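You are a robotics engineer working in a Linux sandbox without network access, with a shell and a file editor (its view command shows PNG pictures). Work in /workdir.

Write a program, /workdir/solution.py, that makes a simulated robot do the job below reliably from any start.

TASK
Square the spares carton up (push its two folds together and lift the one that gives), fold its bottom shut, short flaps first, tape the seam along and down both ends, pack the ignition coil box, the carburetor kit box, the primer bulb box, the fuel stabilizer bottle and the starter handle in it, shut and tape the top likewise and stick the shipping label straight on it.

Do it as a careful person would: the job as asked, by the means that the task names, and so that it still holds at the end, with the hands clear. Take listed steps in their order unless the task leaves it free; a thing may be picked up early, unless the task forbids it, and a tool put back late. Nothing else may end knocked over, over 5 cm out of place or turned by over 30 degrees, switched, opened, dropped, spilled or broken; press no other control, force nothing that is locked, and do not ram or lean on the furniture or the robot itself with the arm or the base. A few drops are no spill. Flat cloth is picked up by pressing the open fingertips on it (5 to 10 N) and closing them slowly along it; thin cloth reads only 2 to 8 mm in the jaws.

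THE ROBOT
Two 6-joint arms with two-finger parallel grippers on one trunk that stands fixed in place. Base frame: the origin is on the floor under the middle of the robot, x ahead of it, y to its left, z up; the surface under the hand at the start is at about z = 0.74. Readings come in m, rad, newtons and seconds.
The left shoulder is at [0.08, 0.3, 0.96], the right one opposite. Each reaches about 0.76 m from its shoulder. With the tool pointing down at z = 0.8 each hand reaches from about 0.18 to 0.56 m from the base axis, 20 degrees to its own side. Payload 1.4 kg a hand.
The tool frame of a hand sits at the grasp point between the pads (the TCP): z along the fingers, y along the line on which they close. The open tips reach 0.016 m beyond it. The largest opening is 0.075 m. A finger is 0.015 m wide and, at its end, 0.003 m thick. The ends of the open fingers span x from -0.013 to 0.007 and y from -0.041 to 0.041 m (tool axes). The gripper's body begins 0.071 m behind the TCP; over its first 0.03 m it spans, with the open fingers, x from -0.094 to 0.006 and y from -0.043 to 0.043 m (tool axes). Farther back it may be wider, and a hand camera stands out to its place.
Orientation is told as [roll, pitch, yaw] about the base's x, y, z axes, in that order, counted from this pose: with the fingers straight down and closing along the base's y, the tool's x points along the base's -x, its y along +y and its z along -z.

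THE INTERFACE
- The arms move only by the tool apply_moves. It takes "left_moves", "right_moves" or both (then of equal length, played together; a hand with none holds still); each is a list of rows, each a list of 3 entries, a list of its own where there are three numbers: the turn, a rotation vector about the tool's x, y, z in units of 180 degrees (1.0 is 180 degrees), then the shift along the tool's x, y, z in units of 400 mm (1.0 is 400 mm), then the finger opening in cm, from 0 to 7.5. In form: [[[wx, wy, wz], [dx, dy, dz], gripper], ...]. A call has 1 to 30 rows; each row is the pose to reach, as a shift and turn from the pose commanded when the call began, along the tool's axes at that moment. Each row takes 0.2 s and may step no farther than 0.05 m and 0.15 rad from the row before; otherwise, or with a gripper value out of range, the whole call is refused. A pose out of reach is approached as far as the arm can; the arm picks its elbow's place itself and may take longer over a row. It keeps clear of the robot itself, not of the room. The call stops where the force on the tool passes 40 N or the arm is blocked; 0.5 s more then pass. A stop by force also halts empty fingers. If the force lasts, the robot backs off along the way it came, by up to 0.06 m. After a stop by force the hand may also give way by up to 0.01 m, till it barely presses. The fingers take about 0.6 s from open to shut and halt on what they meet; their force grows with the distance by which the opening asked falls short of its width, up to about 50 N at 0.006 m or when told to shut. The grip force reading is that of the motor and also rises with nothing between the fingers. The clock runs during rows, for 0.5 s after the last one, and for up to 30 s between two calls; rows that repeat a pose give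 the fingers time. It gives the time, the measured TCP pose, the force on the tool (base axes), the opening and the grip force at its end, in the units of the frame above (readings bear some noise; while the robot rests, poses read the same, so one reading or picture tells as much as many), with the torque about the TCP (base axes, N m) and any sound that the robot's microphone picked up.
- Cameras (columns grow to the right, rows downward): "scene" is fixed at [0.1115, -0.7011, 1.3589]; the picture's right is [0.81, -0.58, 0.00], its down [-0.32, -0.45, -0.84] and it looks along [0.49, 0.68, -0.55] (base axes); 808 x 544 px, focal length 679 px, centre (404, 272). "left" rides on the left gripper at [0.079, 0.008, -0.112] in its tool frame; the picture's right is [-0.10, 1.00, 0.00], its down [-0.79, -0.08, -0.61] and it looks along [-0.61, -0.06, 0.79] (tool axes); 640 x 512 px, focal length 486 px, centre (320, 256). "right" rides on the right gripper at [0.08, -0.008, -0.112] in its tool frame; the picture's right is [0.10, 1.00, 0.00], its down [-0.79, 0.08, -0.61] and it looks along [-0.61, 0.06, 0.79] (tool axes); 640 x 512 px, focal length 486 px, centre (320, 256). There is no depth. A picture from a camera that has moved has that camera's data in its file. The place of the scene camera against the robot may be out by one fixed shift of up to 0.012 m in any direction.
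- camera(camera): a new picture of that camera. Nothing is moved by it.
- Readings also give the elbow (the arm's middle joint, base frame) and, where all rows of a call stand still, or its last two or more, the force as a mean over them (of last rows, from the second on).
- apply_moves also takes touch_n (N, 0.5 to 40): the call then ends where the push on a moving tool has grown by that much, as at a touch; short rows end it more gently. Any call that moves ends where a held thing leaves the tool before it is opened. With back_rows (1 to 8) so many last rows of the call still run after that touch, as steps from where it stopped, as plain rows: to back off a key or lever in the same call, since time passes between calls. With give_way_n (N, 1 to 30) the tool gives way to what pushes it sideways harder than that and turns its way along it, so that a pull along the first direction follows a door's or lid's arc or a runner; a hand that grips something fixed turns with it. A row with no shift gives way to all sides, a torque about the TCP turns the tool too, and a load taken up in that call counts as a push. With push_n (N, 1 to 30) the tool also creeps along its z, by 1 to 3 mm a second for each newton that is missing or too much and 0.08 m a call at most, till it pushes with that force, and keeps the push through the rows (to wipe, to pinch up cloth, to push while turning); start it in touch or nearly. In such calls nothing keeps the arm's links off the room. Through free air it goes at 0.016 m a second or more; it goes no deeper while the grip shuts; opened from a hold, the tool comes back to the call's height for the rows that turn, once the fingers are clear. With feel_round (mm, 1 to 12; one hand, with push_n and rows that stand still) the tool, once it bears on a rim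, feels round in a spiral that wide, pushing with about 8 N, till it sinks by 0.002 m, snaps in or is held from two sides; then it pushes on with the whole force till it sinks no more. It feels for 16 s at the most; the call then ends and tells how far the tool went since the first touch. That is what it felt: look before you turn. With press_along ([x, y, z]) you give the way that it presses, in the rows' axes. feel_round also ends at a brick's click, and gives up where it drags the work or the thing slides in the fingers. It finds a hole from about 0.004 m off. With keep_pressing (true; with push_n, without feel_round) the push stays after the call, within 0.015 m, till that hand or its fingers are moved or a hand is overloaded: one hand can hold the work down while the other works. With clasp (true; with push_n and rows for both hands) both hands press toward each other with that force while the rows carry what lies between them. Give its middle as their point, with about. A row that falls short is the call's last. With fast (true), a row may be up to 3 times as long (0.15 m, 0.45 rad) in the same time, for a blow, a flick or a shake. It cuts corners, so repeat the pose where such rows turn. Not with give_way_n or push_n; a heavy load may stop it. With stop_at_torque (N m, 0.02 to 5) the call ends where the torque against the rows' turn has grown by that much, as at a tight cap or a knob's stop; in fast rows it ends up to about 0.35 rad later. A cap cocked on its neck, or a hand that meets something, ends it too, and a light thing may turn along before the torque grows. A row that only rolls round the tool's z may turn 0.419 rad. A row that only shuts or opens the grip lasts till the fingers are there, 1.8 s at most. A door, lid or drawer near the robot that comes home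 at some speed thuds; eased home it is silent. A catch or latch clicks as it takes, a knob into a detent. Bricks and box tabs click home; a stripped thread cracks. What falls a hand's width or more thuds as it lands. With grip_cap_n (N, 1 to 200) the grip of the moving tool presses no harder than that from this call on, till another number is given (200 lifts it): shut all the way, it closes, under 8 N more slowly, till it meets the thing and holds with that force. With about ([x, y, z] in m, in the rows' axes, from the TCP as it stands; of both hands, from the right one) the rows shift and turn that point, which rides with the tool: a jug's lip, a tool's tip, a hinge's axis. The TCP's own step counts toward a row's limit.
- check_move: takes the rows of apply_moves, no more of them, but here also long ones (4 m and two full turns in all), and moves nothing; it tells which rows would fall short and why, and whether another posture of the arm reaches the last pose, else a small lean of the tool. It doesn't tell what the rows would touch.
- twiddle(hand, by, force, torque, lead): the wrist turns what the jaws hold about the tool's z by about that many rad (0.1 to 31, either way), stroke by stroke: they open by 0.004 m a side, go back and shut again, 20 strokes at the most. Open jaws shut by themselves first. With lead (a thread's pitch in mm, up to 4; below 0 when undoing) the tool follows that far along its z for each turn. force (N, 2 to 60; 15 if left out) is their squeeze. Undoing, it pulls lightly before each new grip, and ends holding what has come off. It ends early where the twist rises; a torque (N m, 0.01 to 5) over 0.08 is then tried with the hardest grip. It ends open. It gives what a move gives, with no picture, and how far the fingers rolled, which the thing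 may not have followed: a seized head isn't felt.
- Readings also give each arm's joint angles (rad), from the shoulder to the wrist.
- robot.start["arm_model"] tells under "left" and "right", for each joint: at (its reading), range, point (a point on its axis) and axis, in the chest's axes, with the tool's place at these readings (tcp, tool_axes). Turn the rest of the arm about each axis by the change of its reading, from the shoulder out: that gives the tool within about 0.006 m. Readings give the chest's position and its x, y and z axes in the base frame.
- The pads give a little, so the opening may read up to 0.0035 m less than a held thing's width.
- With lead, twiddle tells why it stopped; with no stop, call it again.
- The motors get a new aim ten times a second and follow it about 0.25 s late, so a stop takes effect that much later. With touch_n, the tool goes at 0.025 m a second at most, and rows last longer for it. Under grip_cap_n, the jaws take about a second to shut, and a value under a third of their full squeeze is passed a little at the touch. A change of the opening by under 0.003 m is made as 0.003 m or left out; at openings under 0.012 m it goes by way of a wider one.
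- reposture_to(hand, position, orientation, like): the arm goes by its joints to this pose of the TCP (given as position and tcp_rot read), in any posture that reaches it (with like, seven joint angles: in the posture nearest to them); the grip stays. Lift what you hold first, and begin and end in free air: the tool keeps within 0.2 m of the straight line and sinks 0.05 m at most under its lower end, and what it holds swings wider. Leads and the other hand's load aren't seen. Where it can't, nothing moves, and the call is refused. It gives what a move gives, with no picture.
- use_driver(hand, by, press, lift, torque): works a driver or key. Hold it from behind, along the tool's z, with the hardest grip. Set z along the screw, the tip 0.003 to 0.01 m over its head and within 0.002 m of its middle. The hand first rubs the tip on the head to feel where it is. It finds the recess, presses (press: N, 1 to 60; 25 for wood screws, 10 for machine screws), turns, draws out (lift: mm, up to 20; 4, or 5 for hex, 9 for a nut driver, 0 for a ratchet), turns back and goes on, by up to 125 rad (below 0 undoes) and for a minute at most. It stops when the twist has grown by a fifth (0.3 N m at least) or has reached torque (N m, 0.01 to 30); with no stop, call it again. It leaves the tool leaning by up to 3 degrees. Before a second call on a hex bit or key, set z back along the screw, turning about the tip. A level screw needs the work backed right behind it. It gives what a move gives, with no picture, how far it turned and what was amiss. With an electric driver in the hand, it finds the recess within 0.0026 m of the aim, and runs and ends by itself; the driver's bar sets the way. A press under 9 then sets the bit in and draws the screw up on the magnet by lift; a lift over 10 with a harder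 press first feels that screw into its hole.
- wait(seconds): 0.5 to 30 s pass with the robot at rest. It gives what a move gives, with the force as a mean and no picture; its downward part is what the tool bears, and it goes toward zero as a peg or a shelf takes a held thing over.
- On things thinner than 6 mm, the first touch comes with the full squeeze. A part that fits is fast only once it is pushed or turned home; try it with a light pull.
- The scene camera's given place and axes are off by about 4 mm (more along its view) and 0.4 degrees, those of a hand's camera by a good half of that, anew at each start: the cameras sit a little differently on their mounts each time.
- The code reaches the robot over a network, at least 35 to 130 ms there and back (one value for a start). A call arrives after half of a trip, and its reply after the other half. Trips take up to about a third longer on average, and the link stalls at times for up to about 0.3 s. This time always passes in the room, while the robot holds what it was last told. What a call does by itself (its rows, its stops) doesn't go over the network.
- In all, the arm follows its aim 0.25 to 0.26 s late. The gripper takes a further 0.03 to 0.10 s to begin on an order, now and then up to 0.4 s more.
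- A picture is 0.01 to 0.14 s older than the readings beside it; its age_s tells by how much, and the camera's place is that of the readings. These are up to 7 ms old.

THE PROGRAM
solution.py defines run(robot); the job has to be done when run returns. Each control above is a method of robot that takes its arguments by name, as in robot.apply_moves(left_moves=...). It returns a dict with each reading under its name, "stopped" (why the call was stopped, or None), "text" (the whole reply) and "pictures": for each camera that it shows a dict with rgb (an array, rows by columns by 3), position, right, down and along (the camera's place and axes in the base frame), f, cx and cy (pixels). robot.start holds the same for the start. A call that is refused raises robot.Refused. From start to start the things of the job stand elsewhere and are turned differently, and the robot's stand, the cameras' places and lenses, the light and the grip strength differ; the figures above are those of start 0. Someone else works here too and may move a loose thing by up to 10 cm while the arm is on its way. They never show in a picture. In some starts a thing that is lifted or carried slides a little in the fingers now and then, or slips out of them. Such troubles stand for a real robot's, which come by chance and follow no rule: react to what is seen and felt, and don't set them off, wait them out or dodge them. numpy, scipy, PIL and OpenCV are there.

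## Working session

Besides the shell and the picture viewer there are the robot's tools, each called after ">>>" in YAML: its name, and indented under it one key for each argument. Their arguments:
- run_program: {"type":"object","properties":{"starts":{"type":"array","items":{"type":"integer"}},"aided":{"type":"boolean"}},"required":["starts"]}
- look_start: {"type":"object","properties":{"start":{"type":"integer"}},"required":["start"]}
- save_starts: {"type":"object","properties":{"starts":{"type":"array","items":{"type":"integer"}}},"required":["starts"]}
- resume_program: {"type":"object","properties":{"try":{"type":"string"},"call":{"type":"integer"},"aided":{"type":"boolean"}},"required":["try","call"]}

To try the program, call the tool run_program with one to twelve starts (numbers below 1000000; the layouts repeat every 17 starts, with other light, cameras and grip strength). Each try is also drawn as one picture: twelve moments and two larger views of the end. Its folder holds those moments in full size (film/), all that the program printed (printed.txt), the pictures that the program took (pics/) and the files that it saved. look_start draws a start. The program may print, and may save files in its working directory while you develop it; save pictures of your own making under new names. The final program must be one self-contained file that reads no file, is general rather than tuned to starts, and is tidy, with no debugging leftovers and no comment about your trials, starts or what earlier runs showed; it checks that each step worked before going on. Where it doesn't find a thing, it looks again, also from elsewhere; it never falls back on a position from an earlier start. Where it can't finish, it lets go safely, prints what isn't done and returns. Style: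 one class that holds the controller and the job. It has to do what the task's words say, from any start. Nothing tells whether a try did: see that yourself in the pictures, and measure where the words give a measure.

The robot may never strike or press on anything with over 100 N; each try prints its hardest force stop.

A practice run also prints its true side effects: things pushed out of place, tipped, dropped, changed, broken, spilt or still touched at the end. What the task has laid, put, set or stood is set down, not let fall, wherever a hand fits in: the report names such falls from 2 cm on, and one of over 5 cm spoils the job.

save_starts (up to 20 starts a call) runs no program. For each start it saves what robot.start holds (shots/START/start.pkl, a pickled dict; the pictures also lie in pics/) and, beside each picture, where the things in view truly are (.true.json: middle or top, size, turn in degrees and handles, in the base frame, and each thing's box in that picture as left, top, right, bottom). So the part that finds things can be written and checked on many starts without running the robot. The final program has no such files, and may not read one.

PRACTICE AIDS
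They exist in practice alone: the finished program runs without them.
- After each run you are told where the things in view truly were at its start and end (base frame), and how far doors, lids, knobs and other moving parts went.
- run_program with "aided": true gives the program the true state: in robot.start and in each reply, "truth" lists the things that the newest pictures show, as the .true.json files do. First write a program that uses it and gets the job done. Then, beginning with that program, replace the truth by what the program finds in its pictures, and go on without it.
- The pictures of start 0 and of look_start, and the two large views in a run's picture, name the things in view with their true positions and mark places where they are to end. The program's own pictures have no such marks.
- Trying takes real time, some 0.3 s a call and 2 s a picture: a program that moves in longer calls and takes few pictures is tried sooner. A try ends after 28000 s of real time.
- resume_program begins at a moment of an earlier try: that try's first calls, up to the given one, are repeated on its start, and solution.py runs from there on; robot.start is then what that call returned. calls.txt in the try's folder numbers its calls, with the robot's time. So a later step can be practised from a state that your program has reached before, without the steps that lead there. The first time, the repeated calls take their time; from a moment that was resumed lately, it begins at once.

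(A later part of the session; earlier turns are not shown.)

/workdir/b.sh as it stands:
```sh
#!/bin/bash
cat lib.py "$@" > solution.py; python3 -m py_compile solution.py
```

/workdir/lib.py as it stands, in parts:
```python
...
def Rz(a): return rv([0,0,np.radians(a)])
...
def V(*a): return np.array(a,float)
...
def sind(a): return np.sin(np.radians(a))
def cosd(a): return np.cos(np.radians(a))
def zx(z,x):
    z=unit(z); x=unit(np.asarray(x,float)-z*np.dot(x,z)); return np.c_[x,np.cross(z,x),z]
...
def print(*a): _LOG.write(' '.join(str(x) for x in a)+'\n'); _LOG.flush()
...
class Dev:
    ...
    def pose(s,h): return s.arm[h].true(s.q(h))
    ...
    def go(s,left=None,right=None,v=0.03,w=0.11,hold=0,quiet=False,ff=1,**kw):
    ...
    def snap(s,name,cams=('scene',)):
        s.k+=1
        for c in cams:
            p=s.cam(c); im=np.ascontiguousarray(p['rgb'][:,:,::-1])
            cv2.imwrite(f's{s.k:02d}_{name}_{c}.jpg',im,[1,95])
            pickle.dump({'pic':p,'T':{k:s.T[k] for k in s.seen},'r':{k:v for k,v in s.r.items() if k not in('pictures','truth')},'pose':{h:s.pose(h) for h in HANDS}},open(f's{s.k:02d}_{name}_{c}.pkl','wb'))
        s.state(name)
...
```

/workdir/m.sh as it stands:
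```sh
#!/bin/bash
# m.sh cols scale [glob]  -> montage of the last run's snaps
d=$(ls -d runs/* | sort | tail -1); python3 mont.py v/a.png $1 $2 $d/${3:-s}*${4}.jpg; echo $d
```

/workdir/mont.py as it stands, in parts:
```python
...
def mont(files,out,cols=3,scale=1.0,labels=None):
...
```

View /workdir/start0/pics/000_scene.png

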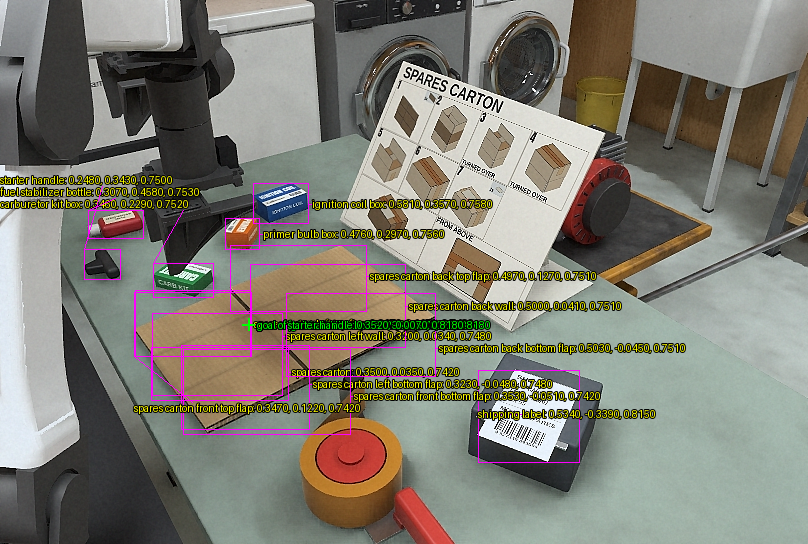

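```bash
cd /workdir; cat e3.py; cat vis.py; cat geo.py; cat runs/008_start3/log.txt | tail -20; cat runs/009_start3/log.txt; ls runs/009_start3; cat shots/3/pics/*scene*true.json | head -100
```

```text
CAMP={'left':V(.079,.008,-.112),'right':V(.08,-.008,-.112)}
CAMA={'left':V(-.61,-.06,.79),'right':V(-.61,.06,.79)}
def run(robot):
    d=Dev(robot); rng=np.random.default_rng(1)
    c=d.T['spares carton']; o=V(*c['centre'][:2],0.74); C=Rz(c['yaw']); mid=o+0.075*C[:,0]
    park={'left':V(.3,.42,.98),'right':V(.3,-.42,.98)}
    d.go(left=(park['left'],R0),right=(park['right'],R0),v=.045)
    d.snap('park',['scene','left','right'])
    for h in HANDS:
        a=d.arm[h]; L=[]
        while len(L)<14:
            q=rng.uniform([-1,-.3,.6,-.8,.4,-1.9],[1.3,1.1,2.6,1.45,2.7,1.9]); p,R,P,A=a.fk(q,True)
            cp=p+R@CAMP[h]; v=mid-cp; look=R@unit(CAMA[h]+V(.12,0,.09))
            if p[2]<.86 or cp[2]<.98 or p[0]>.52 or min(p[0],cp[0],P[3][0],P[4][0])<.2 or P[3][2]<.9 or P[3][0]>.58 or cp[0]>.58 or abs(p[1])>.3 or np.linalg.norm(v)<.3 or unit(v)@look<.985 or P[3][1]*(1 if h=='left' else -1)<-.1: continue
            L.append(q)
        q=d.q(h)
        while L:
            k=int(np.argmin([np.abs(x-q).sum() for x in L])); t=L.pop(k)
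            n=int(np.abs(t-q).max()/.1)+1
            d.go(**{h:[a.fk(q+(t-q)*(i+1)/n) for i in range(n)]},v=.049,w=.149,quiet=True); q=t; d.rep([h])
            d.snap('cal',[h])
        d.post(h,park[h],R0)
    for k in range(3):
        d.go(right=(V(.35,-.35,.92),R0)); d.post('right',V(.35,-.35,.92),R0); d.go(right=(V(.3,-.4,.96),R0))
from lib import *
from scipy import ndimage
from scipy.optimize import least_squares
L,W,H,TH,FL=0.21,0.15,0.096,0.0035,0.075
def panels(theta,bot=(0,0,0,0),top=(0,0,0,0)):
    """boxes (centre, axes, half) in carton frame: origin mid front wall inner face, x along, y to top, z inward. order front,right,back,left"""
    d=V(cosd(theta),0,sind(theta)); A=V(-L/2,0,0); B=-A; P=[A,B,B+W*d,A+W*d,A]; Y=V(0,1,0); out=[]
    for i in range(4):
        u=P[i+1]-P[i]; n=np.linalg.norm(u); u=u/n; inw=np.cross(u,Y); m=(P[i]+P[i+1])/2-inw*TH/2
        hh=H/2-(0.0035 if i%2 else 0)
        out.append((m,np.c_[u,Y,inw],V(n/2,hh,TH/2)))
        for sg,a in ((-1,bot[i]),(1,top[i])):
            e=sg*Y*cosd(a)+inw*sind(a)
            out.append((m+sg*Y*hh+e*FL/2,np.c_[u,e,np.cross(u,e)],V(n/2-0.003,FL/2,TH/2)))
    return out
def project(p,X):
    X=X-p['position']; z=X@p['along']
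    return np.stack([p['cx']+p['f']*(X@p['right'])/z,p['cy']+p['f']*(X@p['down'])/z],-1)
def hits(boxes,o,D):
    t=np.full(len(D),np.inf)
    for c,R,h in boxes:
        oo=(o-c)@R; dd=D@R; dd=np.where(np.abs(dd)<1e-9,1e-9,dd)
        a=(-h-oo)/dd; b=(h-oo)/dd; lo=np.minimum(a,b).max(1); hi=np.maximum(a,b).min(1)
        t=np.where((lo<hi)&(lo>0)&(lo<t),lo,t)
    return t
def rays(p,uv): return p['along']+(uv[:,:1]-p['cx'])/p['f']*p['right']+(uv[:,1:]-p['cy'])/p['f']*p['down']
def edge_points(boxes,step=0.008):
    idx=[];loc=[];tan=[]
    for i,(c,R,h) in enumerate(boxes):
        for a in range(3):
            if h[a]<0.004: continue
            b,e=(a+1)%3,(a+2)%3; n=int(2*h[a]/step)
            for sb in(-1,1):
                for se in(-1,1):
                    X=np.zeros((n,3)); X[:,a]=((np.arange(n)+.5)/n*2-1); X[:,b]=sb; X[:,e]=se
                    loc.append(X); idx+=[i]*n; tan+=[a]*n
    return np.array(idx),np.vstack(loc),np.array(tan)
def place(boxes,idx,loc):
    C=np.array([b[0] for b in boxes]);R=np.array([b[1] for b in boxes]);Hh=np.array([b[2] for b in boxes])
    return C[idx]+np.einsum('nij,nj->ni',R[idx],loc*Hh[idx])
def silhouette(boxes,p):
    idx,loc,tan=edge_points(boxes); X=place(boxes,idx,loc); T=np.array([b[1] for b in boxes])[idx,:,tan]
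    uv=project(p,X); t=project(p,X+1e-3*T)-uv; t/=np.linalg.norm(t,axis=1)[:,None]+1e-12; n=np.c_[-t[:,1],t[:,0]]
    a=np.isfinite(hits(boxes,p['position'],rays(p,uv+0.4*n))); b=np.isfinite(hits(boxes,p['position'],rays(p,uv-0.4*n)))
    n=np.where(a[:,None],-n,n); k=a!=b
    k&=~np.isfinite(hits(boxes,p['position'],rays(p,uv+8*n)))&((X-p['position'])@p['along']>0.03)
    return idx[k],loc[k],uv[k],n[k]
def warm(p):
    f=cv2.GaussianBlur(p['rgb'].astype('f4'),(0,0),0.8)+6
    return np.log(f[...,0]/f[...,1]),f.mean(2)
def match(p,uv,n,reach):
    w,g=p.setdefault('warm',warm(p)); s=np.arange(-reach-4,reach+4.1,0.5)
    P=(uv[:,None]+n[:,None]*s[None,:,None]).astype('f4')-0.5
    a=cv2.remap(w,P[...,0],P[...,1],cv2.INTER_LINEAR,borderValue=np.nan); gg=cv2.remap(g,P[...,0],P[...,1],cv2.INTER_LINEAR)
    k=np.r_[np.ones(6),0,-np.ones(6)]/6
    r=ndimage.correlate1d(a,k,axis=1); r[:,:8]=0; r[:,-8:]=0; r=np.nan_to_num(r)
    j=r.argmax(1); i=np.arange(len(j)); ok=(r[i,j]>0.08)&(gg[i,np.minimum(j+8,len(s)-1)]>70)
    return uv+n*s[j][:,None],ok
import numpy as np,cv2,pickle,json
def shot(s,c='scene'): return pickle.load(open(f'/workdir/shots/{s}/start.pkl','rb'))['pictures'][c]
def proj(p,X):
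    X=np.atleast_2d(X)-p['position']; z=X@p['along']
    return np.c_[p['cx']+p['f']*(X@p['right'])/z,p['cy']+p['f']*(X@p['down'])/z]
def ray(p,u,v): return p['along']+(u-p['cx'])/p['f']*p['right']+(v-p['cy'])/p['f']*p['down']
def onz(p,u,v,z):
    r=ray(p,u,v); return p['position']+r*(z-p['position'][2])/r[2]
def ortho(p,z,x0=-0.3,x1=1.0,y0=-0.9,y1=0.9,res=0.002):
    xs=np.arange(x1,x0,-res); ys=np.arange(y1,y0,-res)
    X=np.stack(np.broadcast_arrays(xs[:,None],ys[None,:],z),-1).reshape(-1,3)
    uv=proj(p,X).reshape(len(xs),len(ys),2).astype('f4'); uv[((X-p['position'])@p['along']).reshape(len(xs),len(ys))<0.01]=-9
    return cv2.remap(np.ascontiguousarray(p['rgb'][:,:,::-1]),uv[...,0],uv[...,1],cv2.INTER_LINEAR)
def grid(im,x1=1.0,y1=0.9,res=0.002,step=0.1):
    im=im.copy()
    for x in np.arange(-1,1.5,step):
        r=int(round((x1-x)/res)); cv2.line(im,(0,r),(im.shape[1],r),(255,255,0),1); cv2.putText(im,f'{x:.2f}',(0,r-2),0,0.4,(0,255,255),1)
    for y in np.arange(-1,1.5,step):
        c=int(round((y1-y)/res)); cv2.line(im,(c,0),(c,im.shape[0]),(255,255,0),1); cv2.putText(im,f'{y:.2f}',(c+1,im.shape[0]-4),0,0.4,(0,255,255),1)
    return im
MARK touch call 8
 #9 t=9.8 l p [0.327 0.233 0.755] e [ 0.1 -0.1  0.7] deg [ 0.4 -0.3  0. ] F [0.2, 4.9, 0.1] w 0.0 q [-0.08  0.52  2.32  0.22  1.06  0.2 ]
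 #9 t=9.8 r p [ 0.415 -0.126  0.754] e [-2.4  3.6  0.8] deg [ 0.3  0.2 -0. ] F [0.6, -5.4, -1.1] w 0.0 q [0.31 0.83 1.61 0.63 1.21 0.06]
== F5 #10 carton [0.357, 0.125, 0.742] -76.0 0  kbf=0 ktf=0 kw=178 fbf=0 lbf=0 ltf=0 lw=2 rbf=0 rw=2
 #11 t=11.6 l p [0.327 0.232 0.755] e [ 0.5 -0.9  1. ] deg [ 0.2 -0.4 -0.1] F [-2.4, 8.8, 0.6] w 0.0 q [-0.08  0.52  2.32  0.22  1.06  0.2 ]
 #11 t=11.6 r p [ 0.414 -0.125  0.754] e [-2.7  4.8  1. ] deg [0.6 0.1 0.2] F [2.8, -8.1, 1.4] w 0.0 q [0.31 0.83 1.61 0.63 1.21 0.06]
== F10 #12 carton [0.357, 0.125, 0.742] -76.0 0  kbf=0 ktf=0 kw=178 fbf=0 lbf=0 ltf=0 lw=2 rbf=0 rw=2
 #13 t=13.4 l p [0.327 0.231 0.755] e [ 0.4 -1.9  1.3] deg [ 0.  -0.4 -0.2] F [-3.0, 13.0, -0.2] w 0.0 q [-0.08  0.52  2.32  0.22  1.06  0.2 ]
 #13 t=13.4 r p [ 0.414 -0.123  0.754] e [-2.8  6.2  1.1] deg [0.7 0.1 0.2] F [3.5, -13.1, 0.7] w 0.0 q [0.32 0.83 1.61 0.62 1.2  0.06]
== F15 #14 carton [0.357, 0.125, 0.742] -76.0 0  kbf=0 ktf=0 kw=178 fbf=0 lbf=0 ltf=0 lw=2 rbf=0 rw=2
 #15 t=15.3 l p [0.327 0.23  0.755] e [ 0.5 -2.7  1.5] deg [-0.1 -0.5 -0.3] F [-3.0, 17.2, 0.3] w 0.0 q [-0.08  0.52  2.32  0.22  1.05  0.2 ]
 #15 t=15.3 r p [ 0.414 -0.121  0.755] e [-2.8  8.1  2. ] deg [1.  0.  0.3] F [6.0, -17.7, 1.6] w 0.0 q [0.32 0.83 1.61 0.62 1.2  0.06]
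== F20 #16 carton [0.357, 0.125, 0.742] -76.0 0  kbf=0 ktf=0 kw=178 fbf=0 lbf=0 ltf=0 lw=2 rbf=0 rw=2
 #17 t=17.1 l p [0.328 0.23  0.756] e [ 0.9 -3.1  1.7] deg [-0.2 -0.6 -0.3] F [-3.8, 21.0, 0.5] w 0.0 q [-0.08  0.52  2.32  0.22  1.05  0.2 ]
 #17 t=17.1 r p [ 0.414 -0.119  0.755] e [-3.2 10.   2.1] deg [ 1.2 -0.   0.5] F [5.8, -21.2, 0.5] w 0.0 q [0.32 0.83 1.61 0.62 1.2  0.06]
== F25 #18 carton [0.357, 0.125, 0.742] -77.0 0  kbf=0 ktf=0 kw=178 fbf=0 lbf=0 ltf=0 lw=2 rbf=0 rw=2
 #19 t=19.0 l p [0.327 0.229 0.756] e [ 0.7 -4.3  1.9] deg [-0.4 -0.5 -0.4] F [-5.8, 26.2, 1.2] w 0.0 q [-0.07  0.52  2.32  0.22  1.05  0.2 ]
 #19 t=19.0 r p [ 0.414 -0.118  0.755] e [-3.4 11.1  2.2] deg [ 1.3 -0.   0.6] F [6.1, -25.4, -0.3] w 0.0 q [0.32 0.83 1.61 0.62 1.19 0.06]
== F30 #20 carton [0.357, 0.125, 0.742] -76.0 0  kbf=0 kw=178 fbf=0 lbf=0 ltf=0 lw=2 rbf=0 rtf=0 rw=2
== sq #21 carton [0.357, 0.125, 0.742] -76.0 0  kbf=0 kw=178 fbf=0 lbf=0 ltf=0 lw=2 rbf=0 rtf=0 rw=2
 #9 t=11.8 l p [0.327 0.229 0.756] e [ 0.5 -3.9  1.9] deg [-0.6 -0.6 -0.4] F [-4.8, 22.4, 0.3] w 0.0 q [-0.08  0.52  2.32  0.22  1.04  0.2 ]
 #9 t=11.8 r p [ 0.414 -0.119  0.755] e [-2.8 10.   2.4] deg [1.5 0.  0.4] F [5.8, -22.6, 0.0] w 0.0 q [0.32 0.83 1.61 0.62 1.19 0.07]
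 #10 t=12.9 r p [ 0.414 -0.119  0.756] e [-3.6 10.1 -1.7] deg [1.5 0.3 0.4] F [4.8, -22.8, -0.1] w 0.0 q [0.32 0.83 1.61 0.63 1.19 0.07]
== z0.005 #11 carton [0.357, 0.125, 0.742] -77.0 0  kbf=0 kw=178 lbf=0 ltf=0 lw=2 rbf=0 rtf=0 rw=2
 #12 t=14.2 r p [ 0.414 -0.119  0.759] e [-3.  10.3 -4. ] deg [1.4 0.5 0.4] F [5.3, -22.6, -0.9] w 0.0 q [0.32 0.83 1.6  0.64 1.19 0.06]
== z0.01 #13 carton [0.357, 0.125, 0.743] -77.0 0  kbf=0 kw=178 lbf=0 ltf=0 lw=2 rbf=0 rtf=0 rw=2
 #14 t=15.8 r p [ 0.413 -0.119  0.768] e [-3.9 10.  -5.3] deg [1.4 0.6 0.4] F [5.0, -22.3, -0.7] w 0.0 q [0.32 0.81 1.6  0.67 1.19 0.06]
== z0.02 #15 carton [0.357, 0.125, 0.745] -77.0 2  kbf=0 kw=178 lbf=0 ltf=0 lw=2 rbf=0 rtf=0 rw=2
 #16 t=17.5 r p [ 0.413 -0.12   0.778] e [-4.5  9.9 -4.7] deg [1.4 0.8 0.4] F [5.5, -21.4, 0.2] w 0.0 q [0.32 0.78 1.59 0.7  1.19 0.06]
== z0.03 #17 carton [0.357, 0.125, 0.748] -77.0 4  kbf=0 kw=178 lbf=0 ltf=0 lw=2 rbf=0 rtf=0 rw=2
 #18 t=19.7 r p [ 0.413 -0.118  0.793] e [-4.1 11.  -5.2] deg [1.6 1.1 0.4] F [4.4, -22.6, 2.1] w 0.0 q [0.32 0.76 1.57 0.75 1.18 0.06]
== z0.045 #19 carton [0.357, 0.125, 0.753] -77.0 6  kbf=0 kw=178 lbf=0 ltf=0 lw=2 rbf=0 rtf=0 rw=2
== sq #21 carton [0.357, 0.125, 0.753] -77.0 6  kbf=0 kw=178 fbf=0 lbf=0 ltf=0 lw=2 rbf=0 rw=2
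calls.txt
film
film.png
kp.txt
log.txt
pics
printed.txt
s02_z0.005_right.jpg
s02_z0.005_right.pkl
s03_z0.01_right.jpg
s03_z0.01_right.pkl
s04_z0.02_right.jpg
s04_z0.02_right.pkl
s05_z0.03_right.jpg
s05_z0.03_right.pkl
s06_z0.045_right.jpg
s06_z0.045_right.pkl
s07_sq_left.jpg
s07_sq_left.pkl
s07_sq_scene.jpg
s07_sq_scene.pkl
solution.py
{"time_s": 0.0, "things": [{"name": "spares carton", "centre": [0.357, 0.124, 0.742], "size": [0.21, 0.096, 0.004], "yaw": -76.0, "tilt": 0, "foot_top_z": [0.74, 0.743]}, {"name": "ignition coil box", "centre": [0.568, 0.298, 0.758], "size": [0.085, 0.052, 0.036], "yaw": -24.0, "tilt": 0, "foot_top_z": [0.74, 0.776], "box": [321, 245, 355, 269]}, {"name": "spares carton inside", "top": [0.316, 0.114, 0.818], "size": [0.198, 0.138], "yaw": -76.0}, {"name": "carburetor kit box", "centre": [0.275, 0.443, 0.752], "size": [0.075, 0.048, 0.024], "yaw": 23.0, "tilt": 0, "foot_top_z": [0.74, 0.764], "box": [194, 257, 222, 283]}, {"name": "primer bulb box", "centre": [0.443, 0.494, 0.756], "size": [0.05, 0.04, 0.032], "yaw": -74.0, "tilt": 0, "foot_top_z": [0.74, 0.772], "box": [251, 239, 262, 246]}, {"name": "fuel stabilizer bottle", "centre": [0.397, 0.355, 0.753], "size": [0.088, 0.044, 0.026], "yaw": -61.0, "tilt": 0, "foot_top_z": [0.74, 0.766]}, {"name": "starter handle", "centre": [0.289, 0.322, 0.75], "size": [0.078, 0.044, 0.02], "yaw": -93.0, "tilt": 0, "foot_top_z": [0.74, 0.76]}, {"name": "shipping label", "centre": [0.549, -0.338, 0.815], "size": [0.076, 0.114, 0.0], "yaw": -63.0, "tilt": 0, "foot_top_z": [0.814, 0.816], "box": [456, 363, 513, 411]}, {"name": "spares carton back bottom flap", "centre": [0.308, -0.042, 0.751], "handles": [[0.287, -0.082, 0.751]], "moves": "turns", "axis": [0.23, -0.97, 0.0], "pivot": [0.345, -0.033, 0.751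], "now": 0.0, "shut_open": [90.0, 0.0], "box": [270, 343, 357, 405]}, {"name": "spares carton right bottom flap", "centre": [0.319, -0.071, 0.744], "handles": [[0.284, -0.054, 0.744]], "moves": "turns", "axis": [-0.23, 0.97, -0.03], "pivot": [0.356, -0.062, 0.744], "now": -0.0, "shut_open": [90.0, 0.0], "box": [289, 374, 358, 405]}, {"name": "spares carton front bottom flap", "centre": [0.273, 0.103, 0.742], "handles": [[0.236, 0.129, 0.742]], "moves": "turns", "axis": [-0.23, 0.97, 0.0], "pivot": [0.31, 0.112, 0.742], "now": 0.0, "shut_open": [90.0, 0.0], "box": [229, 332, 293, 374]}, {"name": "spares carton back wall", "centre": [0.392, -0.022, 0.751], "moves": "turns", "axis": [-0.97, -0.23, 0.0], "pivot": [0.417, -0.124, 0.749], "now": 178.0, "shut_open": [90.0, 0.0], "box": [294, 322, 390, 387]}, {"name": "spares carton left bottom flap", "centre": [0.27, 0.134, 0.748], "handles": [[0.247, 0.103, 0.749]], "moves": "turns", "axis": [0.23, -0.97, 0.03], "pivot": [0.307, 0.142, 0.748], "now": 0.0, "shut_open": [90.0, 0.0], "box": [230, 324, 295, 358]}, {"name": "spares carton right wall", "centre": [0.399, -0.052, 0.744], "moves": "turns", "axis": [-0.97, -0.23, 0.0], "pivot": [0.382, 0.021, 0.743], "now": 2.0, "shut_open": [90.0, 0.0], "box": [359, 365, 389, 387]}, {"name": "spares carton left wall", "centre": [0.35, 0.153, 0.748], "moves": "turns", "axis": [-0.97, -0.23, 0.0], "pivot": [0.368, 0.08, 0.749], "now": 2.0, "shut_open": [90.0, 0.0], "box": [269, 298, 324, 341]}, {"name": "spares carton back top flap", "centre": [0.476, -0.002, 0.751], "handles": [[0.505, 0.005, 0.751]], "moves": "turns", "axis": [-0.23, 0.97, 0.0], "pivot": [0.439, -0.011, 0.751], "now": 0.0, "shut_open": [90.0, 0.0], "box": [326, 308, 411, 362]}]}
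```

```bash
cd /workdir; python3 mont.py v/a.png 2 1 runs/009_start3/s02_z0.005_right.jpg runs/009_start3/s06_z0.045_right.jpg runs/009_start3/s07_sq_left.jpg runs/009_start3/s07_sq_scene.jpg; cat mont.py; cat runs/009_start3/printed.txt | cut -c1-400 | head -30
```

```text
import sys,cv2,numpy as np
def mont(files,out,cols=3,scale=1.0,labels=None):
    ims=[cv2.imread(f) if isinstance(f,str) else f for f in files]
    h=max(i.shape[0] for i in ims); w=max(i.shape[1] for i in ims)
    rows=(len(ims)+cols-1)//cols
    M=np.zeros((rows*h,cols*w,3),np.uint8)
    for k,i in enumerate(ims):
        i=i.copy()
        lab=labels[k] if labels else (files[k][-28:] if isinstance(files[k],str) else str(k))
        cv2.putText(i,lab,(5,20),0,0.6,(0,255,255),2)
        M[k//cols*h:k//cols*h+i.shape[0],k%cols*w:k%cols*w+i.shape[1]]=i
    if scale!=1: M=cv2.resize(M,None,fx=scale,fy=scale,interpolation=cv2.INTER_AREA if scale<1 else cv2.INTER_CUBIC)
    cv2.imwrite(out,M)
if __name__=='__main__':
    mont(sys.argv[4:],sys.argv[1],int(sys.argv[2]),float(sys.argv[3]))
```

View /workdir/v/a.png

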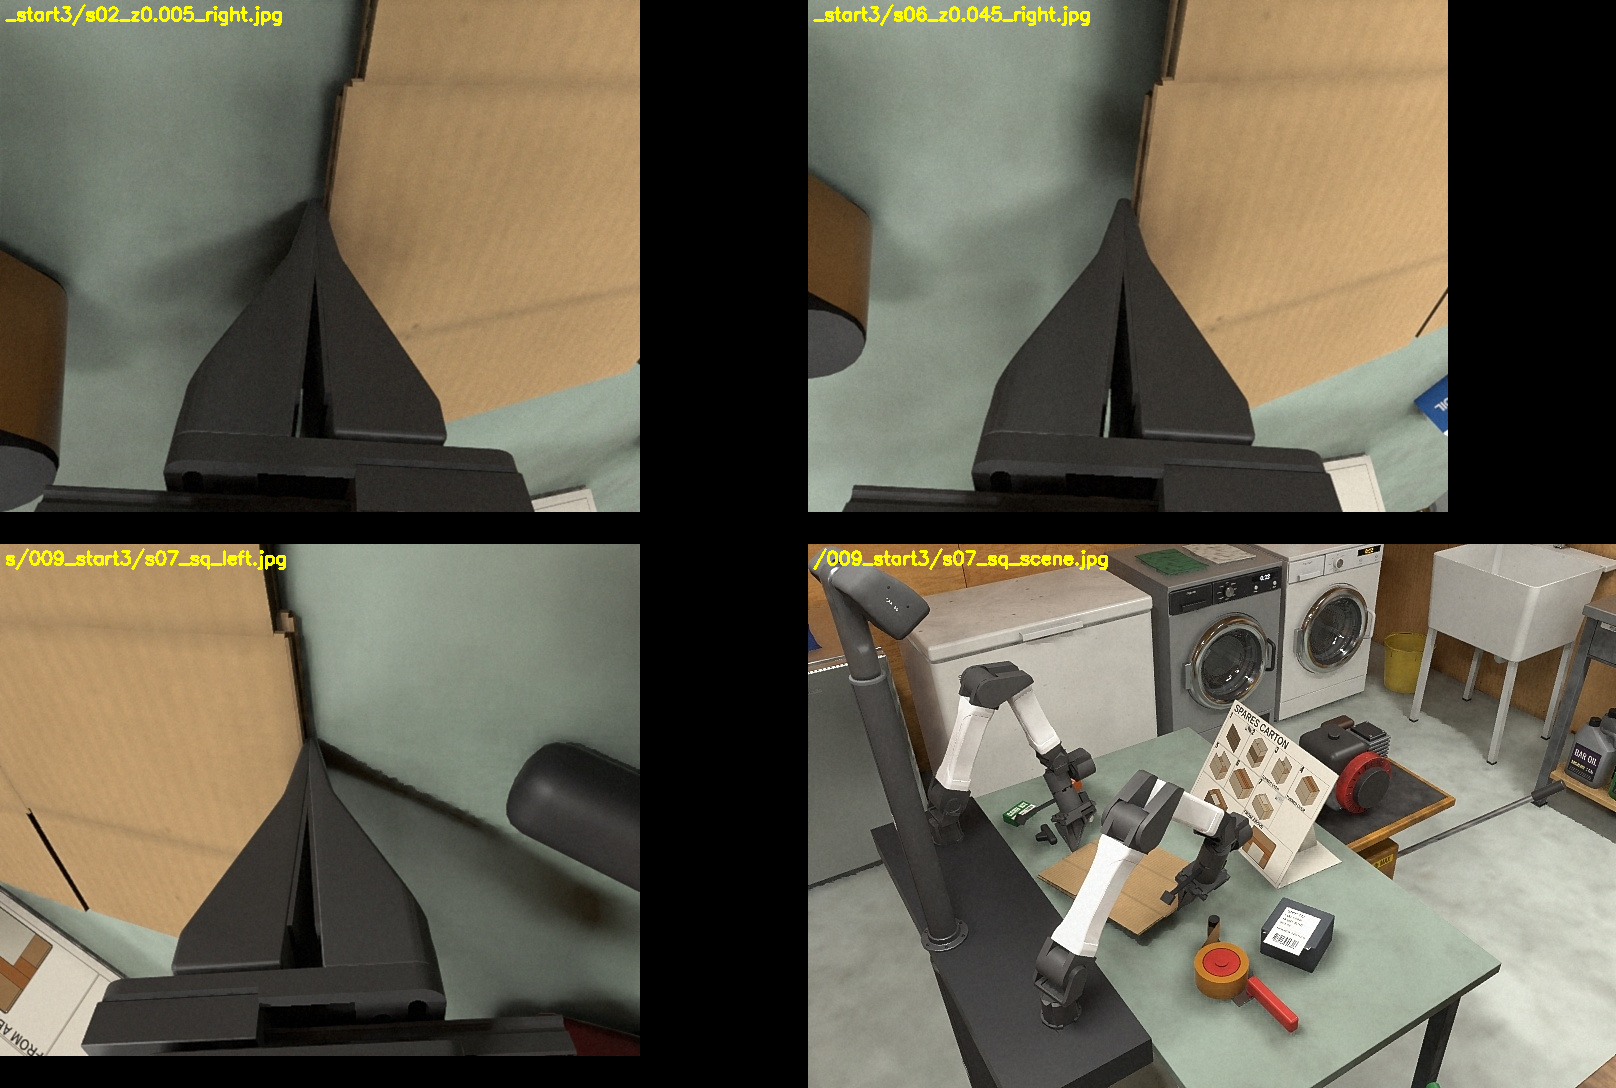

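```bash
cd /workdir; python3 -c "
import cv2,pickle,numpy as np
from mont import mont
def crop(f,x,y,w,h,s):
    p=pickle.load(open(f,'rb'))['pic']; im=p['rgb'][y:y+h,x:x+w,::-1].astype('f4'); im=(255*(im/255)**0.6).astype('u1')
    return cv2.resize(im,None,fx=s,fy=s,interpolation=cv2.INTER_CUBIC)
mont([crop('runs/009_start3/s06_z0.045_right.pkl',290,40,110,200,4.5),crop('runs/009_start3/s07_sq_left.pkl',240,30,110,200,4.5)],'v/a.png',2)
"; ls runs/006_start3 runs/007_start3 | head -120
```

```text
runs/006_start3:
calls.txt
film
film.png
pics
printed.txt
s01_park_left.jpg
s01_park_left.pkl
s01_park_right.jpg
s01_park_right.pkl
s01_park_scene.jpg
s01_park_scene.pkl
s02_cal_left.jpg
s02_cal_left.pkl
s03_cal_left.jpg
s03_cal_left.pkl
s04_cal_left.jpg
s04_cal_left.pkl
s05_cal_left.jpg
s05_cal_left.pkl
s06_cal_left.jpg
s06_cal_left.pkl
s07_cal_left.jpg
s07_cal_left.pkl
s08_cal_left.jpg
s08_cal_left.pkl
s09_cal_left.jpg
s09_cal_left.pkl
s10_cal_left.jpg
s10_cal_left.pkl
s11_cal_left.jpg
s11_cal_left.pkl
s12_cal_left.jpg
s12_cal_left.pkl
s13_cal_left.jpg
s13_cal_left.pkl
s14_cal_left.jpg
s14_cal_left.pkl
s15_cal_left.jpg
s15_cal_left.pkl
s16_cal_right.jpg
s16_cal_right.pkl
s17_cal_right.jpg
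s17_cal_right.pkl
s18_cal_right.jpg
s18_cal_right.pkl
s19_cal_right.jpg
s19_cal_right.pkl
s20_cal_right.jpg
s20_cal_right.pkl
s21_cal_right.jpg
s21_cal_right.pkl
s22_cal_right.jpg
s22_cal_right.pkl
s23_cal_right.jpg
s23_cal_right.pkl
s24_cal_right.jpg
s24_cal_right.pkl
s25_cal_right.jpg
s25_cal_right.pkl
s26_cal_right.jpg
s26_cal_right.pkl
s27_cal_right.jpg
s27_cal_right.pkl
s28_cal_right.jpg
s28_cal_right.pkl
s29_cal_right.jpg
s29_cal_right.pkl
solution.py

runs/007_start3:
calls.txt
film
film.png
log.txt
pics
printed.txt
s01_touch_left.jpg
s01_touch_left.pkl
s01_touch_right.jpg
s01_touch_right.pkl
s01_touch_scene.jpg
s01_touch_scene.pkl
s02_push_right.jpg
s02_push_right.pkl
s03_th12_right.jpg
s03_th12_right.pkl
s04_th30_right.jpg
s04_th30_right.pkl
s05_th60_right.jpg
s05_th60_right.pkl
s06_th90_right.jpg
s06_th90_right.pkl
s07_sq_scene.jpg
s07_sq_scene.pkl
s08_back_scene.jpg
s08_back_scene.pkl
solution.py
```

View /workdir/v/a.png

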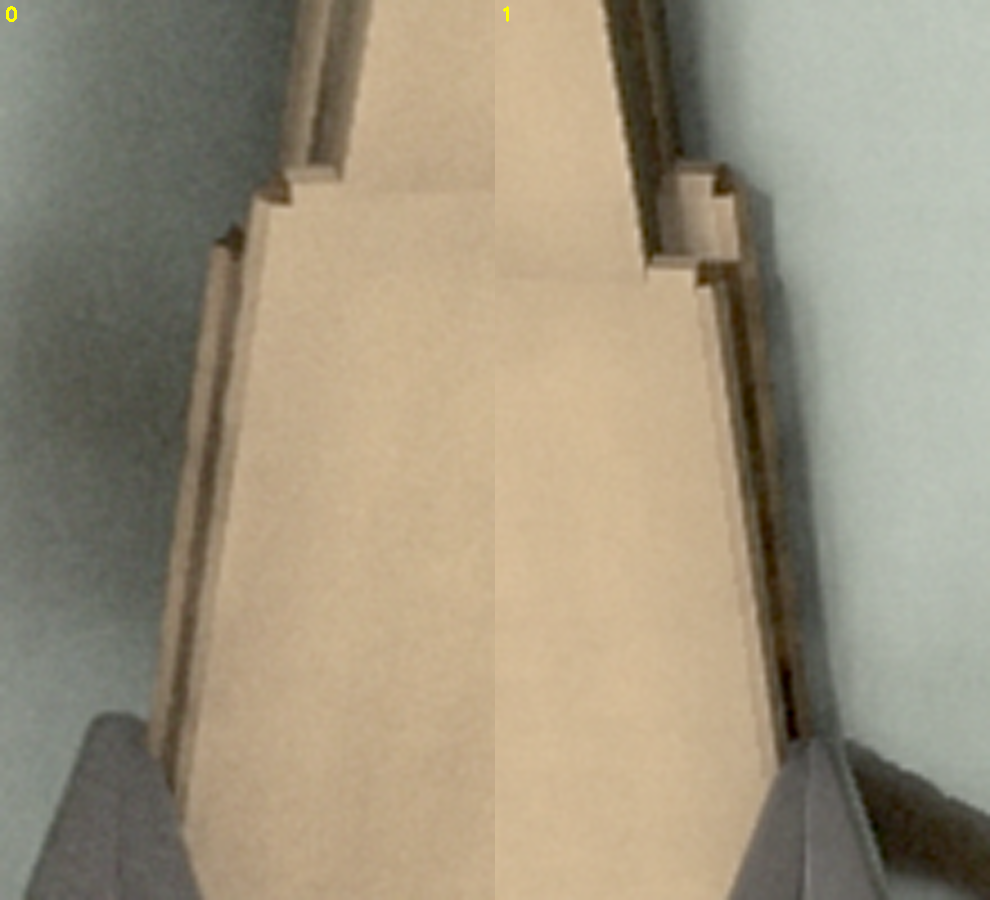

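```bash
cd /workdir; cat > e4.py <<'E'
def run(robot):
    d=Dev(robot,3,'/workdir/runs/008_start3/mark_touch.pkl')
    c=d.T['spares carton']; o=V(*c['centre'][:2],0.74); C=Rz(c['yaw']); ex,ey=C[:,0],C[:,1]
    def tool(dirn,phi): return zx(dirn*cosd(phi)-UP*sind(phi),-ey)
    def at(corner,dirn,phi,F=0):
        R=tool(dirn,phi); tip=corner-0.003*(dirn*sind(phi)+UP*cosd(phi))
        return (tip-0.016*R[:,2]+0.003*R[:,0],R,0,F*dirn)
    A=o-0.105*ex; Cc=o+0.255*ex
    for zl,zr in [(3,8),(3,10),(3,12),(3,14),(5,8),(5,10),(5,12)]:
        a=A+zl*1e-3*UP; b=Cc+zr*1e-3*UP
        d.go(left=at(a-0.012*ex,ex,58),right=at(b+0.012*ex,-ex,60),hold=2,quiet=True)
        d.go(left=at(a,ex,58,3),right=at(b,-ex,60,3),v=0.004,hold=2)
        d.go(left=at(a,ex,58,30),right=at(b,-ex,60,30),hold=2)
        d.go(right=at(b+0.012*UP,-ex,60,30),v=0.003,hold=1)
        d.snap(f'z{zl}_{zr}',['right'])
        if d.T['spares carton back wall']['now']<170: break
        d.go(left=at(a,ex,58,0),right=at(b,-ex,60,0),quiet=True)
    d.snap('sq',['scene','left'])
E
./b.sh e4.py
```

```text
(no output)
```

>>> resume_program:
  try: "008_start3"
  call: 8
  aided: true

```text
start 3: the program ran to its end; ended at 91 s after 44 calls; force stops 0; side effects: spares carton left is still touched; picture: runs/010_start3/film.png
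truly, at the start (base frame, m): spares carton middle [0.357, 0.124, 0.742], turned -76.0 degrees; ignition coil box middle [0.568, 0.298, 0.758], turned -24.0 degrees; spares carton inside top [0.316, 0.114, 0.818], turned -76.0 degrees; carburetor kit box middle [0.275, 0.443, 0.752], turned 23.0 degrees; primer bulb box middle [0.443, 0.494, 0.756], turned -74.0 degrees; fuel stabilizer bottle middle [0.397, 0.355, 0.753], turned -61.0 degrees; starter handle middle [0.289, 0.322, 0.75], turned -93.0 degrees; shipping label middle [0.549, -0.338, 0.815], turned -63.0 degrees; spares carton back bottom flap middle [0.308, -0.042, 0.751], turned to 0.0 degrees (shut 90.0, open 0.0); spares carton right bottom flap middle [0.319, -0.071, 0.744], turned to -0.0 degrees (shut 90.0, open 0.0); spares carton front bottom flap middle [0.273, 0.103, 0.742], turned to 0.0 degrees (shut 90.0, open 0.0); spares carton back wall middle [0.392, -0.022, 0.751], turned to 178.0 degrees (shut 90.0, open 0.0); spares carton left bottom flap middle [0.27, 0.134, 0.748], turned to 0.0 degrees (shut 90.0, open 0.0); spares carton right wall middle [0.399, -0.052, 0.744], turned to 2.0 degrees (shut 90.0, open 0.0); spares carton left wall middle [0.35, 0.153, 0.748], turned to 2.0 degrees (shut 90.0, open 0.0); spares carton back top flap middle [0.476, -0.002, 0.751], turned to 0.0 degrees (shut 90.0, open 0.0)
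truly, at the end (base frame, m): spares carton middle [0.349, 0.147, 0.742], turned -76.0 degrees; ignition coil box middle [0.568, 0.298, 0.758], turned -24.0 degrees; spares carton inside top [0.308, 0.136, 0.818], turned -76.0 degrees; carburetor kit box middle [0.275, 0.443, 0.752], turned 23.0 degrees; primer bulb box middle [0.443, 0.494, 0.756], turned -74.0 degrees; fuel stabilizer bottle middle [0.397, 0.355, 0.753], turned -61.0 degrees; starter handle middle [0.289, 0.322, 0.75], turned -93.0 degrees; shipping label middle [0.549, -0.338, 0.815], turned -63.0 degrees; spares carton left wall middle [0.341, 0.176, 0.748], turned to 2.0 degrees (shut 90.0, open 0.0); spares carton left bottom flap middle [0.261, 0.156, 0.748], turned to 0.0 degrees (shut 90.0, open 0.0); spares carton left top flap middle [0.421, 0.196, 0.748], turned to 0.0 degrees (shut 90.0, open 0.0); spares carton right wall middle [0.393, -0.028, 0.744], turned to 2.0 degrees (shut 90.0, open 0.0); spares carton front bottom flap middle [0.265, 0.125, 0.742], turned to 0.0 degrees (shut 90.0, open 0.0); spares carton right bottom flap middle [0.313, -0.048, 0.744], turned to -0.0 degrees (shut 90.0, open 0.0); spares carton back wall middle [0.386, 0.002, 0.751], turned to 178.0 degrees (shut 90.0, open 0.0); spares carton back bottom flap middle [0.302, -0.02, 0.751], turned to 0.0 degrees (shut 90.0, open 0.0)
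truly, parts that move: spares carton back bottom flap turns from 90 (shut) to 0 (open) degrees: 0 at the start, 0 to 0 on the way, 0 at the end; spares carton right bottom flap turns from 90 (shut) to 0 (open) degrees: -0 at the start, -0 to -0 on the way, -0 at the end; spares carton front bottom flap turns from 90 (shut) to 0 (open) degrees: 0 at the start, 0 to 0 on the way, 0 at the end; spares carton back wall turns from 90 (shut) to 0 (open) degrees: 178 at the start, 178 to 178 on the way, 178 at the end; spares carton left bottom flap turns from 90 (shut) to 0 (open) degrees: 0 at the start, 0 to 0 on the way, 0 at the end; spares carton right wall turns from 90 (shut) to 0 (open) degrees: 2 at the start, 2 to 2 on the way, 2 at the end; spares carton left wall turns from 90 (shut) to 0 (open) degrees: 2 at the start, 2 to 2 on the way, 2 at the end; spares carton back top flap turns from 90 (shut) to 0 (open) degrees: 0 at the start, 0 to 0 on the way, 0 at the end
```

```bash
cd /workdir; cat $(./m.sh 3 0.6)/log.txt
```

```text
 #10 t=10.9 l p [0.326 0.233 0.758] e [-0.3 -3.   2.7] deg [-1.2 -0.2  0. ] F [-0.4, 3.9, 0.7] w 0.0 q [-0.11  0.53  2.32  0.23  1.    0.17]
 #10 t=10.9 r p [ 0.415 -0.128  0.764] e [-2.9  6.5  4.1] deg [1.4 0.5 0.1] F [0.7, -2.7, 0.4] w 0.0 q [ 0.24  0.84  1.6   0.66  1.01 -0.02]
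 #11 t=14.7 l p [0.332 0.161 0.809] e [  6.4 -75.1  53.9] deg [-24.9  -2.5  -3.5] F [-0.5, -0.4, -0.5] w 0.0 q [-0.02  0.53  2.31  0.14  0.59  0.28]
 #11 t=14.7 r p [ 0.367 -0.033  0.818] e [-51.  101.3  57.2] deg [23.8 12.4  3.2] F [-0.9, -0.7, -0.1] w 0.0 q [0.37 0.84 1.61 0.66 0.58 0.08]
 #12 t=16.3 r p [ 0.366 -0.032  0.824] e [-52.5 102.2  51.7] deg [23.5 13.6  2.9] F [0.6, 0.9, -0.4] w 0.0 q [0.38 0.84 1.6  0.7  0.57 0.09]
== z3_8 #13 carton [0.357, 0.116, 0.742] -75.0 0  kbf=0 ktf=0 kw=178 fbf=0 lbf=0 ltf=0 lw=2 rbf=0
 #16 t=22.8 l p [0.326 0.228 0.758] e [-0.2 -8.2  2.6] deg [-1.7  0.   0.1] F [0.7, 1.4, 0.0] w 0.0 q [-0.1   0.53  2.32  0.22  0.99  0.19]
 #16 t=22.8 r p [ 0.412 -0.121  0.767] e [-6.4 13.   4.5] deg [2.  1.3 0.4] F [0.9, 0.8, -0.8] w 0.0 q [ 0.25  0.85  1.6   0.67  1.   -0.01]
 #17 t=26.6 l p [0.333 0.161 0.809] e [  7.  -75.1  54.5] deg [-24.9  -2.3  -3.5] F [-0.4, 0.2, 0.1] w 0.0 q [-0.02  0.53  2.31  0.15  0.59  0.28]
 #17 t=26.6 r p [ 0.368 -0.032  0.818] e [-50.8 102.   55.6] deg [23.9 12.5  3.1] F [-0.1, -0.9, 1.3] w 0.0 q [0.38 0.84 1.61 0.66 0.57 0.09]
 #18 t=28.2 r p [ 0.366 -0.032  0.827] e [-52.7 102.2  52.9] deg [23.5 13.6  2.7] F [-1.3, 1.0, -0.4] w 0.0 q [0.38 0.83 1.6  0.7  0.57 0.09]
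== z3_10 #19 carton [0.357, 0.117, 0.742] -75.0 0  kbf=0 ktf=0 kw=178 fbf=0 lbf=0 ltf=0 lw=2 rbf=0
 #22 t=34.6 l p [0.325 0.229 0.757] e [-1.4 -7.3  2.3] deg [-1.5  0.2  0.1] F [0.6, 0.9, 0.3] w 0.0 q [-0.1   0.53  2.32  0.22  1.    0.19]
 #22 t=34.6 r p [ 0.411 -0.122  0.766] e [-7.4 12.   1.6] deg [2.  1.5 0.3] F [0.9, -0.6, -0.1] w 0.0 q [ 0.25  0.85  1.6   0.66  1.   -0.01]
 #23 t=38.4 l p [0.333 0.161 0.809] e [  7.4 -74.4  53.8] deg [-24.8  -2.6  -3.4] F [-0.3, 0.0, 0.5] w 0.0 q [-0.02  0.53  2.31  0.14  0.59  0.28]
 #23 t=38.4 r p [ 0.366 -0.032  0.818] e [-52.1 102.3  53.3] deg [23.6 12.9  2.9] F [0.8, -0.6, -1.1] w 0.0 q [0.38 0.84 1.61 0.66 0.58 0.09]
 #24 t=40.0 r p [ 0.366 -0.032  0.831] e [-52.  102.7  54.2] deg [23.8 13.3  2.8] F [0.3, 0.0, -0.7] w 0.0 q [0.38 0.82 1.6  0.7  0.57 0.09]
== z3_12 #25 carton [0.357, 0.117, 0.742] -75.0 0  kbf=0 ktf=0 kw=178 fbf=0 lbf=0 ltf=0 lw=2 rbf=0
 #28 t=46.4 l p [0.326 0.229 0.758] e [ 0.1 -7.1  3.4] deg [-1.9 -0.1 -0. ] F [-0.2, 1.1, 0.3] w 0.0 q [-0.1   0.53  2.32  0.22  0.99  0.18]
 #28 t=46.4 r p [ 0.413 -0.122  0.771] e [-5.7 12.5  4.2] deg [2.4 1.2 0.1] F [0.8, -0.3, -0.2] w 0.0 q [ 0.25  0.84  1.6   0.67  1.   -0.01]
 #29 t=50.2 l p [0.335 0.16  0.81 ] e [  8.5 -75.7  55.2] deg [-25.   -2.8  -3.8] F [-0.9, 0.5, 0.5] w 0.0 q [-0.02  0.53  2.3   0.14  0.59  0.28]
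 #29 t=50.2 r p [ 0.365 -0.033  0.822] e [-53.3 101.8  55.9] deg [23.8 12.9  3.1] F [0.2, -0.7, -0.5] w 0.0 q [0.38 0.83 1.61 0.67 0.57 0.09]
 #30 t=51.7 r p [ 0.366 -0.032  0.832] e [-52.5 102.5  53.5] deg [23.7 13.7  2.9] F [-0.5, -0.6, 0.5] w 0.0 q [0.38 0.82 1.59 0.72 0.57 0.09]
== z3_14 #31 carton [0.357, 0.117, 0.742] -75.0 0  kbf=0 ktf=0 kw=178 fbf=0 lbf=0 ltf=0 lw=2 rbf=0
 #34 t=58.1 l p [0.325 0.233 0.759] e [-0.6 -3.2  2.2] deg [-1.4  0.3  0.3] F [0.0, 5.4, 3.1] w 0.0 q [-0.11  0.53  2.31  0.24  1.    0.18]
 #34 t=58.1 r p [ 0.416 -0.129  0.762] e [-2.2  5.2  1.3] deg [ 1.6  0.6 -0.2] F [2.3, -2.1, 0.3] w 0.0 q [ 0.23  0.85  1.6   0.65  1.01 -0.02]
 #35 t=61.9 l p [0.335 0.161 0.812] e [  9.3 -74.7  55.1] deg [-25.   -2.8  -3.5] F [0.0, 1.0, -0.8] w 0.0 q [-0.02  0.52  2.3   0.15  0.59  0.28]
 #35 t=61.9 r p [ 0.367 -0.032  0.815] e [-51.  102.5  54.4] deg [23.6 12.6  3. ] F [0.5, 0.7, 0.4] w 0.0 q [0.38 0.85 1.61 0.65 0.58 0.09]
 #36 t=63.5 r p [ 0.366 -0.032  0.824] e [-52.2 102.7  52.1] deg [23.6 13.8  2.6] F [-0.6, -0.6, -0.2] w 0.0 q [0.38 0.84 1.6  0.69 0.57 0.1 ]
== z5_8 #37 carton [0.351, 0.142, 0.742] -76.0 0  kbf=0 ktf=0 kw=178 fbf=0 lbf=0 ltf=0 lw=2 rbf=0
 #40 t=69.9 l p [0.329 0.228 0.762] e [ 2.5 -8.   4.7] deg [-2.1 -0.6  0.1] F [0.4, 0.9, 0.1] w 0.0 q [-0.1   0.52  2.32  0.22  0.98  0.19]
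 #40 t=69.9 r p [ 0.41  -0.121  0.765] e [-8.4 13.6  3. ] deg [2.5 1.5 0.6] F [0.5, 0.1, -1.2] w 0.0 q [ 0.25  0.85  1.61  0.66  0.99 -0.02]
 #41 t=73.7 l p [0.336 0.16  0.813] e [  9.6 -75.6  56. ] deg [-24.8  -3.3  -3.8] F [0.1, 1.0, -0.2] w 0.0 q [-0.02  0.52  2.31  0.14  0.59  0.28]
 #41 t=73.7 r p [ 0.366 -0.032  0.817] e [-52.3 102.3  55.1] deg [23.8 12.9  3. ] F [-1.1, -0.3, 0.0] w 0.0 q [0.38 0.85 1.61 0.66 0.57 0.09]
 #42 t=75.2 r p [ 0.365 -0.032  0.826] e [-53.1 102.2  52.1] deg [23.6 13.8  2.8] F [-0.8, 0.3, 0.4] w 0.0 q [0.38 0.83 1.6  0.7  0.57 0.09]
== z5_10 #43 carton [0.35, 0.144, 0.742] -76.0 0  kbf=0 ktf=0 kw=178 fbf=0 lbf=0 ltf=0 lw=2 rbf=0
 #46 t=81.7 l p [0.328 0.228 0.762] e [ 2.  -7.9  5.1] deg [-2.  -0.5  0.1] F [0.9, 0.8, -0.5] w 0.0 q [-0.1   0.52  2.32  0.23  0.98  0.19]
 #46 t=81.7 r p [ 0.411 -0.122  0.768] e [-7.3 12.5  3.4] deg [2.2 1.4 0.2] F [2.0, 0.1, -0.2] w 0.0 q [ 0.25  0.84  1.61  0.66  1.   -0.01]
 #47 t=85.4 l p [0.336 0.161 0.813] e [  9.9 -75.1  56. ] deg [-24.8  -3.3  -3.6] F [-0.4, 0.2, -0.6] w 0.0 q [-0.02  0.52  2.31  0.14  0.59  0.29]
 #47 t=85.4 r p [ 0.365 -0.031  0.82 ] e [-52.9 103.   55.7] deg [23.9 12.9  3.2] F [-1.8, -0.2, 0.1] w 0.0 q [0.38 0.84 1.61 0.66 0.57 0.09]
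 #48 t=87.0 r p [ 0.365 -0.031  0.827] e [-53.3 103.1  51. ] deg [23.6 13.8  2.8] F [-0.1, 0.0, 0.0] w 0.0 q [0.38 0.83 1.6  0.7  0.57 0.09]
== z5_12 #49 carton [0.349, 0.146, 0.742] -76.0 0  kbf=0 ktf=0 kw=178 fbf=0 lbf=0 ltf=0 lw=2 rbf=0
== sq #52 carton [0.349, 0.147, 0.742] -76.0 0  kbf=0 ktf=0 kw=178 fbf=0 lbf=0 ltf=0 lw=2 rbf=0
```

```bash
cd /workdir; cat > e4.py <<'E'
def run(robot):
    d=Dev(robot,3,'/workdir/runs/008_start3/mark_touch.pkl')
    c=d.T['spares carton']; o=V(*c['centre'][:2],0.74); C=Rz(c['yaw']); ex,ey=C[:,0],C[:,1]
    def tool(dirn,phi): return zx(dirn*cosd(phi)-UP*sind(phi),-ey)
    def at(tip,dirn,phi,F=0,dn=0):
        R=tool(dirn,phi)
        return (tip-0.016*R[:,2]+0.003*R[:,0],R,0,F*dirn-dn*UP)
    def tipz(h): p,R=d.pose(h); return (p+0.016*R[:,2]-0.003*R[:,0])[2]
    A=o-0.108*ex; Cc=o+0.258*ex
    d.go(left=at(A-0.012*ex+0.002*UP,ex,58),right=at(Cc+0.012*ex+0.002*UP,-ex,60),hold=1)
    d.go(left=at(A-0.008*ex,ex,58,0,4),right=at(Cc+0.008*ex,-ex,60,0,4),hold=2)
    zl,zr=tipz('left'),tipz('right'); print('table',zl,zr)
    for dz in (5,7,3.5):
        off=0
        for k in range(6):
            b=Cc+(zr-0.74+dz*1e-3+off)*UP
            d.go(left=at(A,ex,58,0,3),right=at(b+0.003*ex,-ex,60),hold=1,quiet=True); e=zr+dz*1e-3-tipz('right'); print('e',e)
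            if abs(e)<0.0006: break
            off+=e
        d.go(left=at(A,ex,58,5,3),right=at(b,-ex,60,5),hold=2); print('dz',tipz('left')-zl,tipz('right')-zr)
        d.go(left=at(A,ex,58,30,4),right=at(b,-ex,60,30),hold=2); print('dz',tipz('left')-zl,tipz('right')-zr)
        d.go(right=at(b+0.015*UP,-ex,60,30),v=0.003,hold=1); print('dz',tipz('left')-zl,tipz('right')-zr)
        d.snap(f'z{dz}',['right'])
        if d.T['spares carton back wall']['now']<170: break
        d.go(left=at(A,ex,58,0,3),right=at(b,-ex,60,0),quiet=True)
        d.go(right=at(Cc+0.008*ex,-ex,60,0,4),quiet=True)
    d.snap('sq',['scene','left'])
E
./b.sh e4.py
```

```text
(no output)
```

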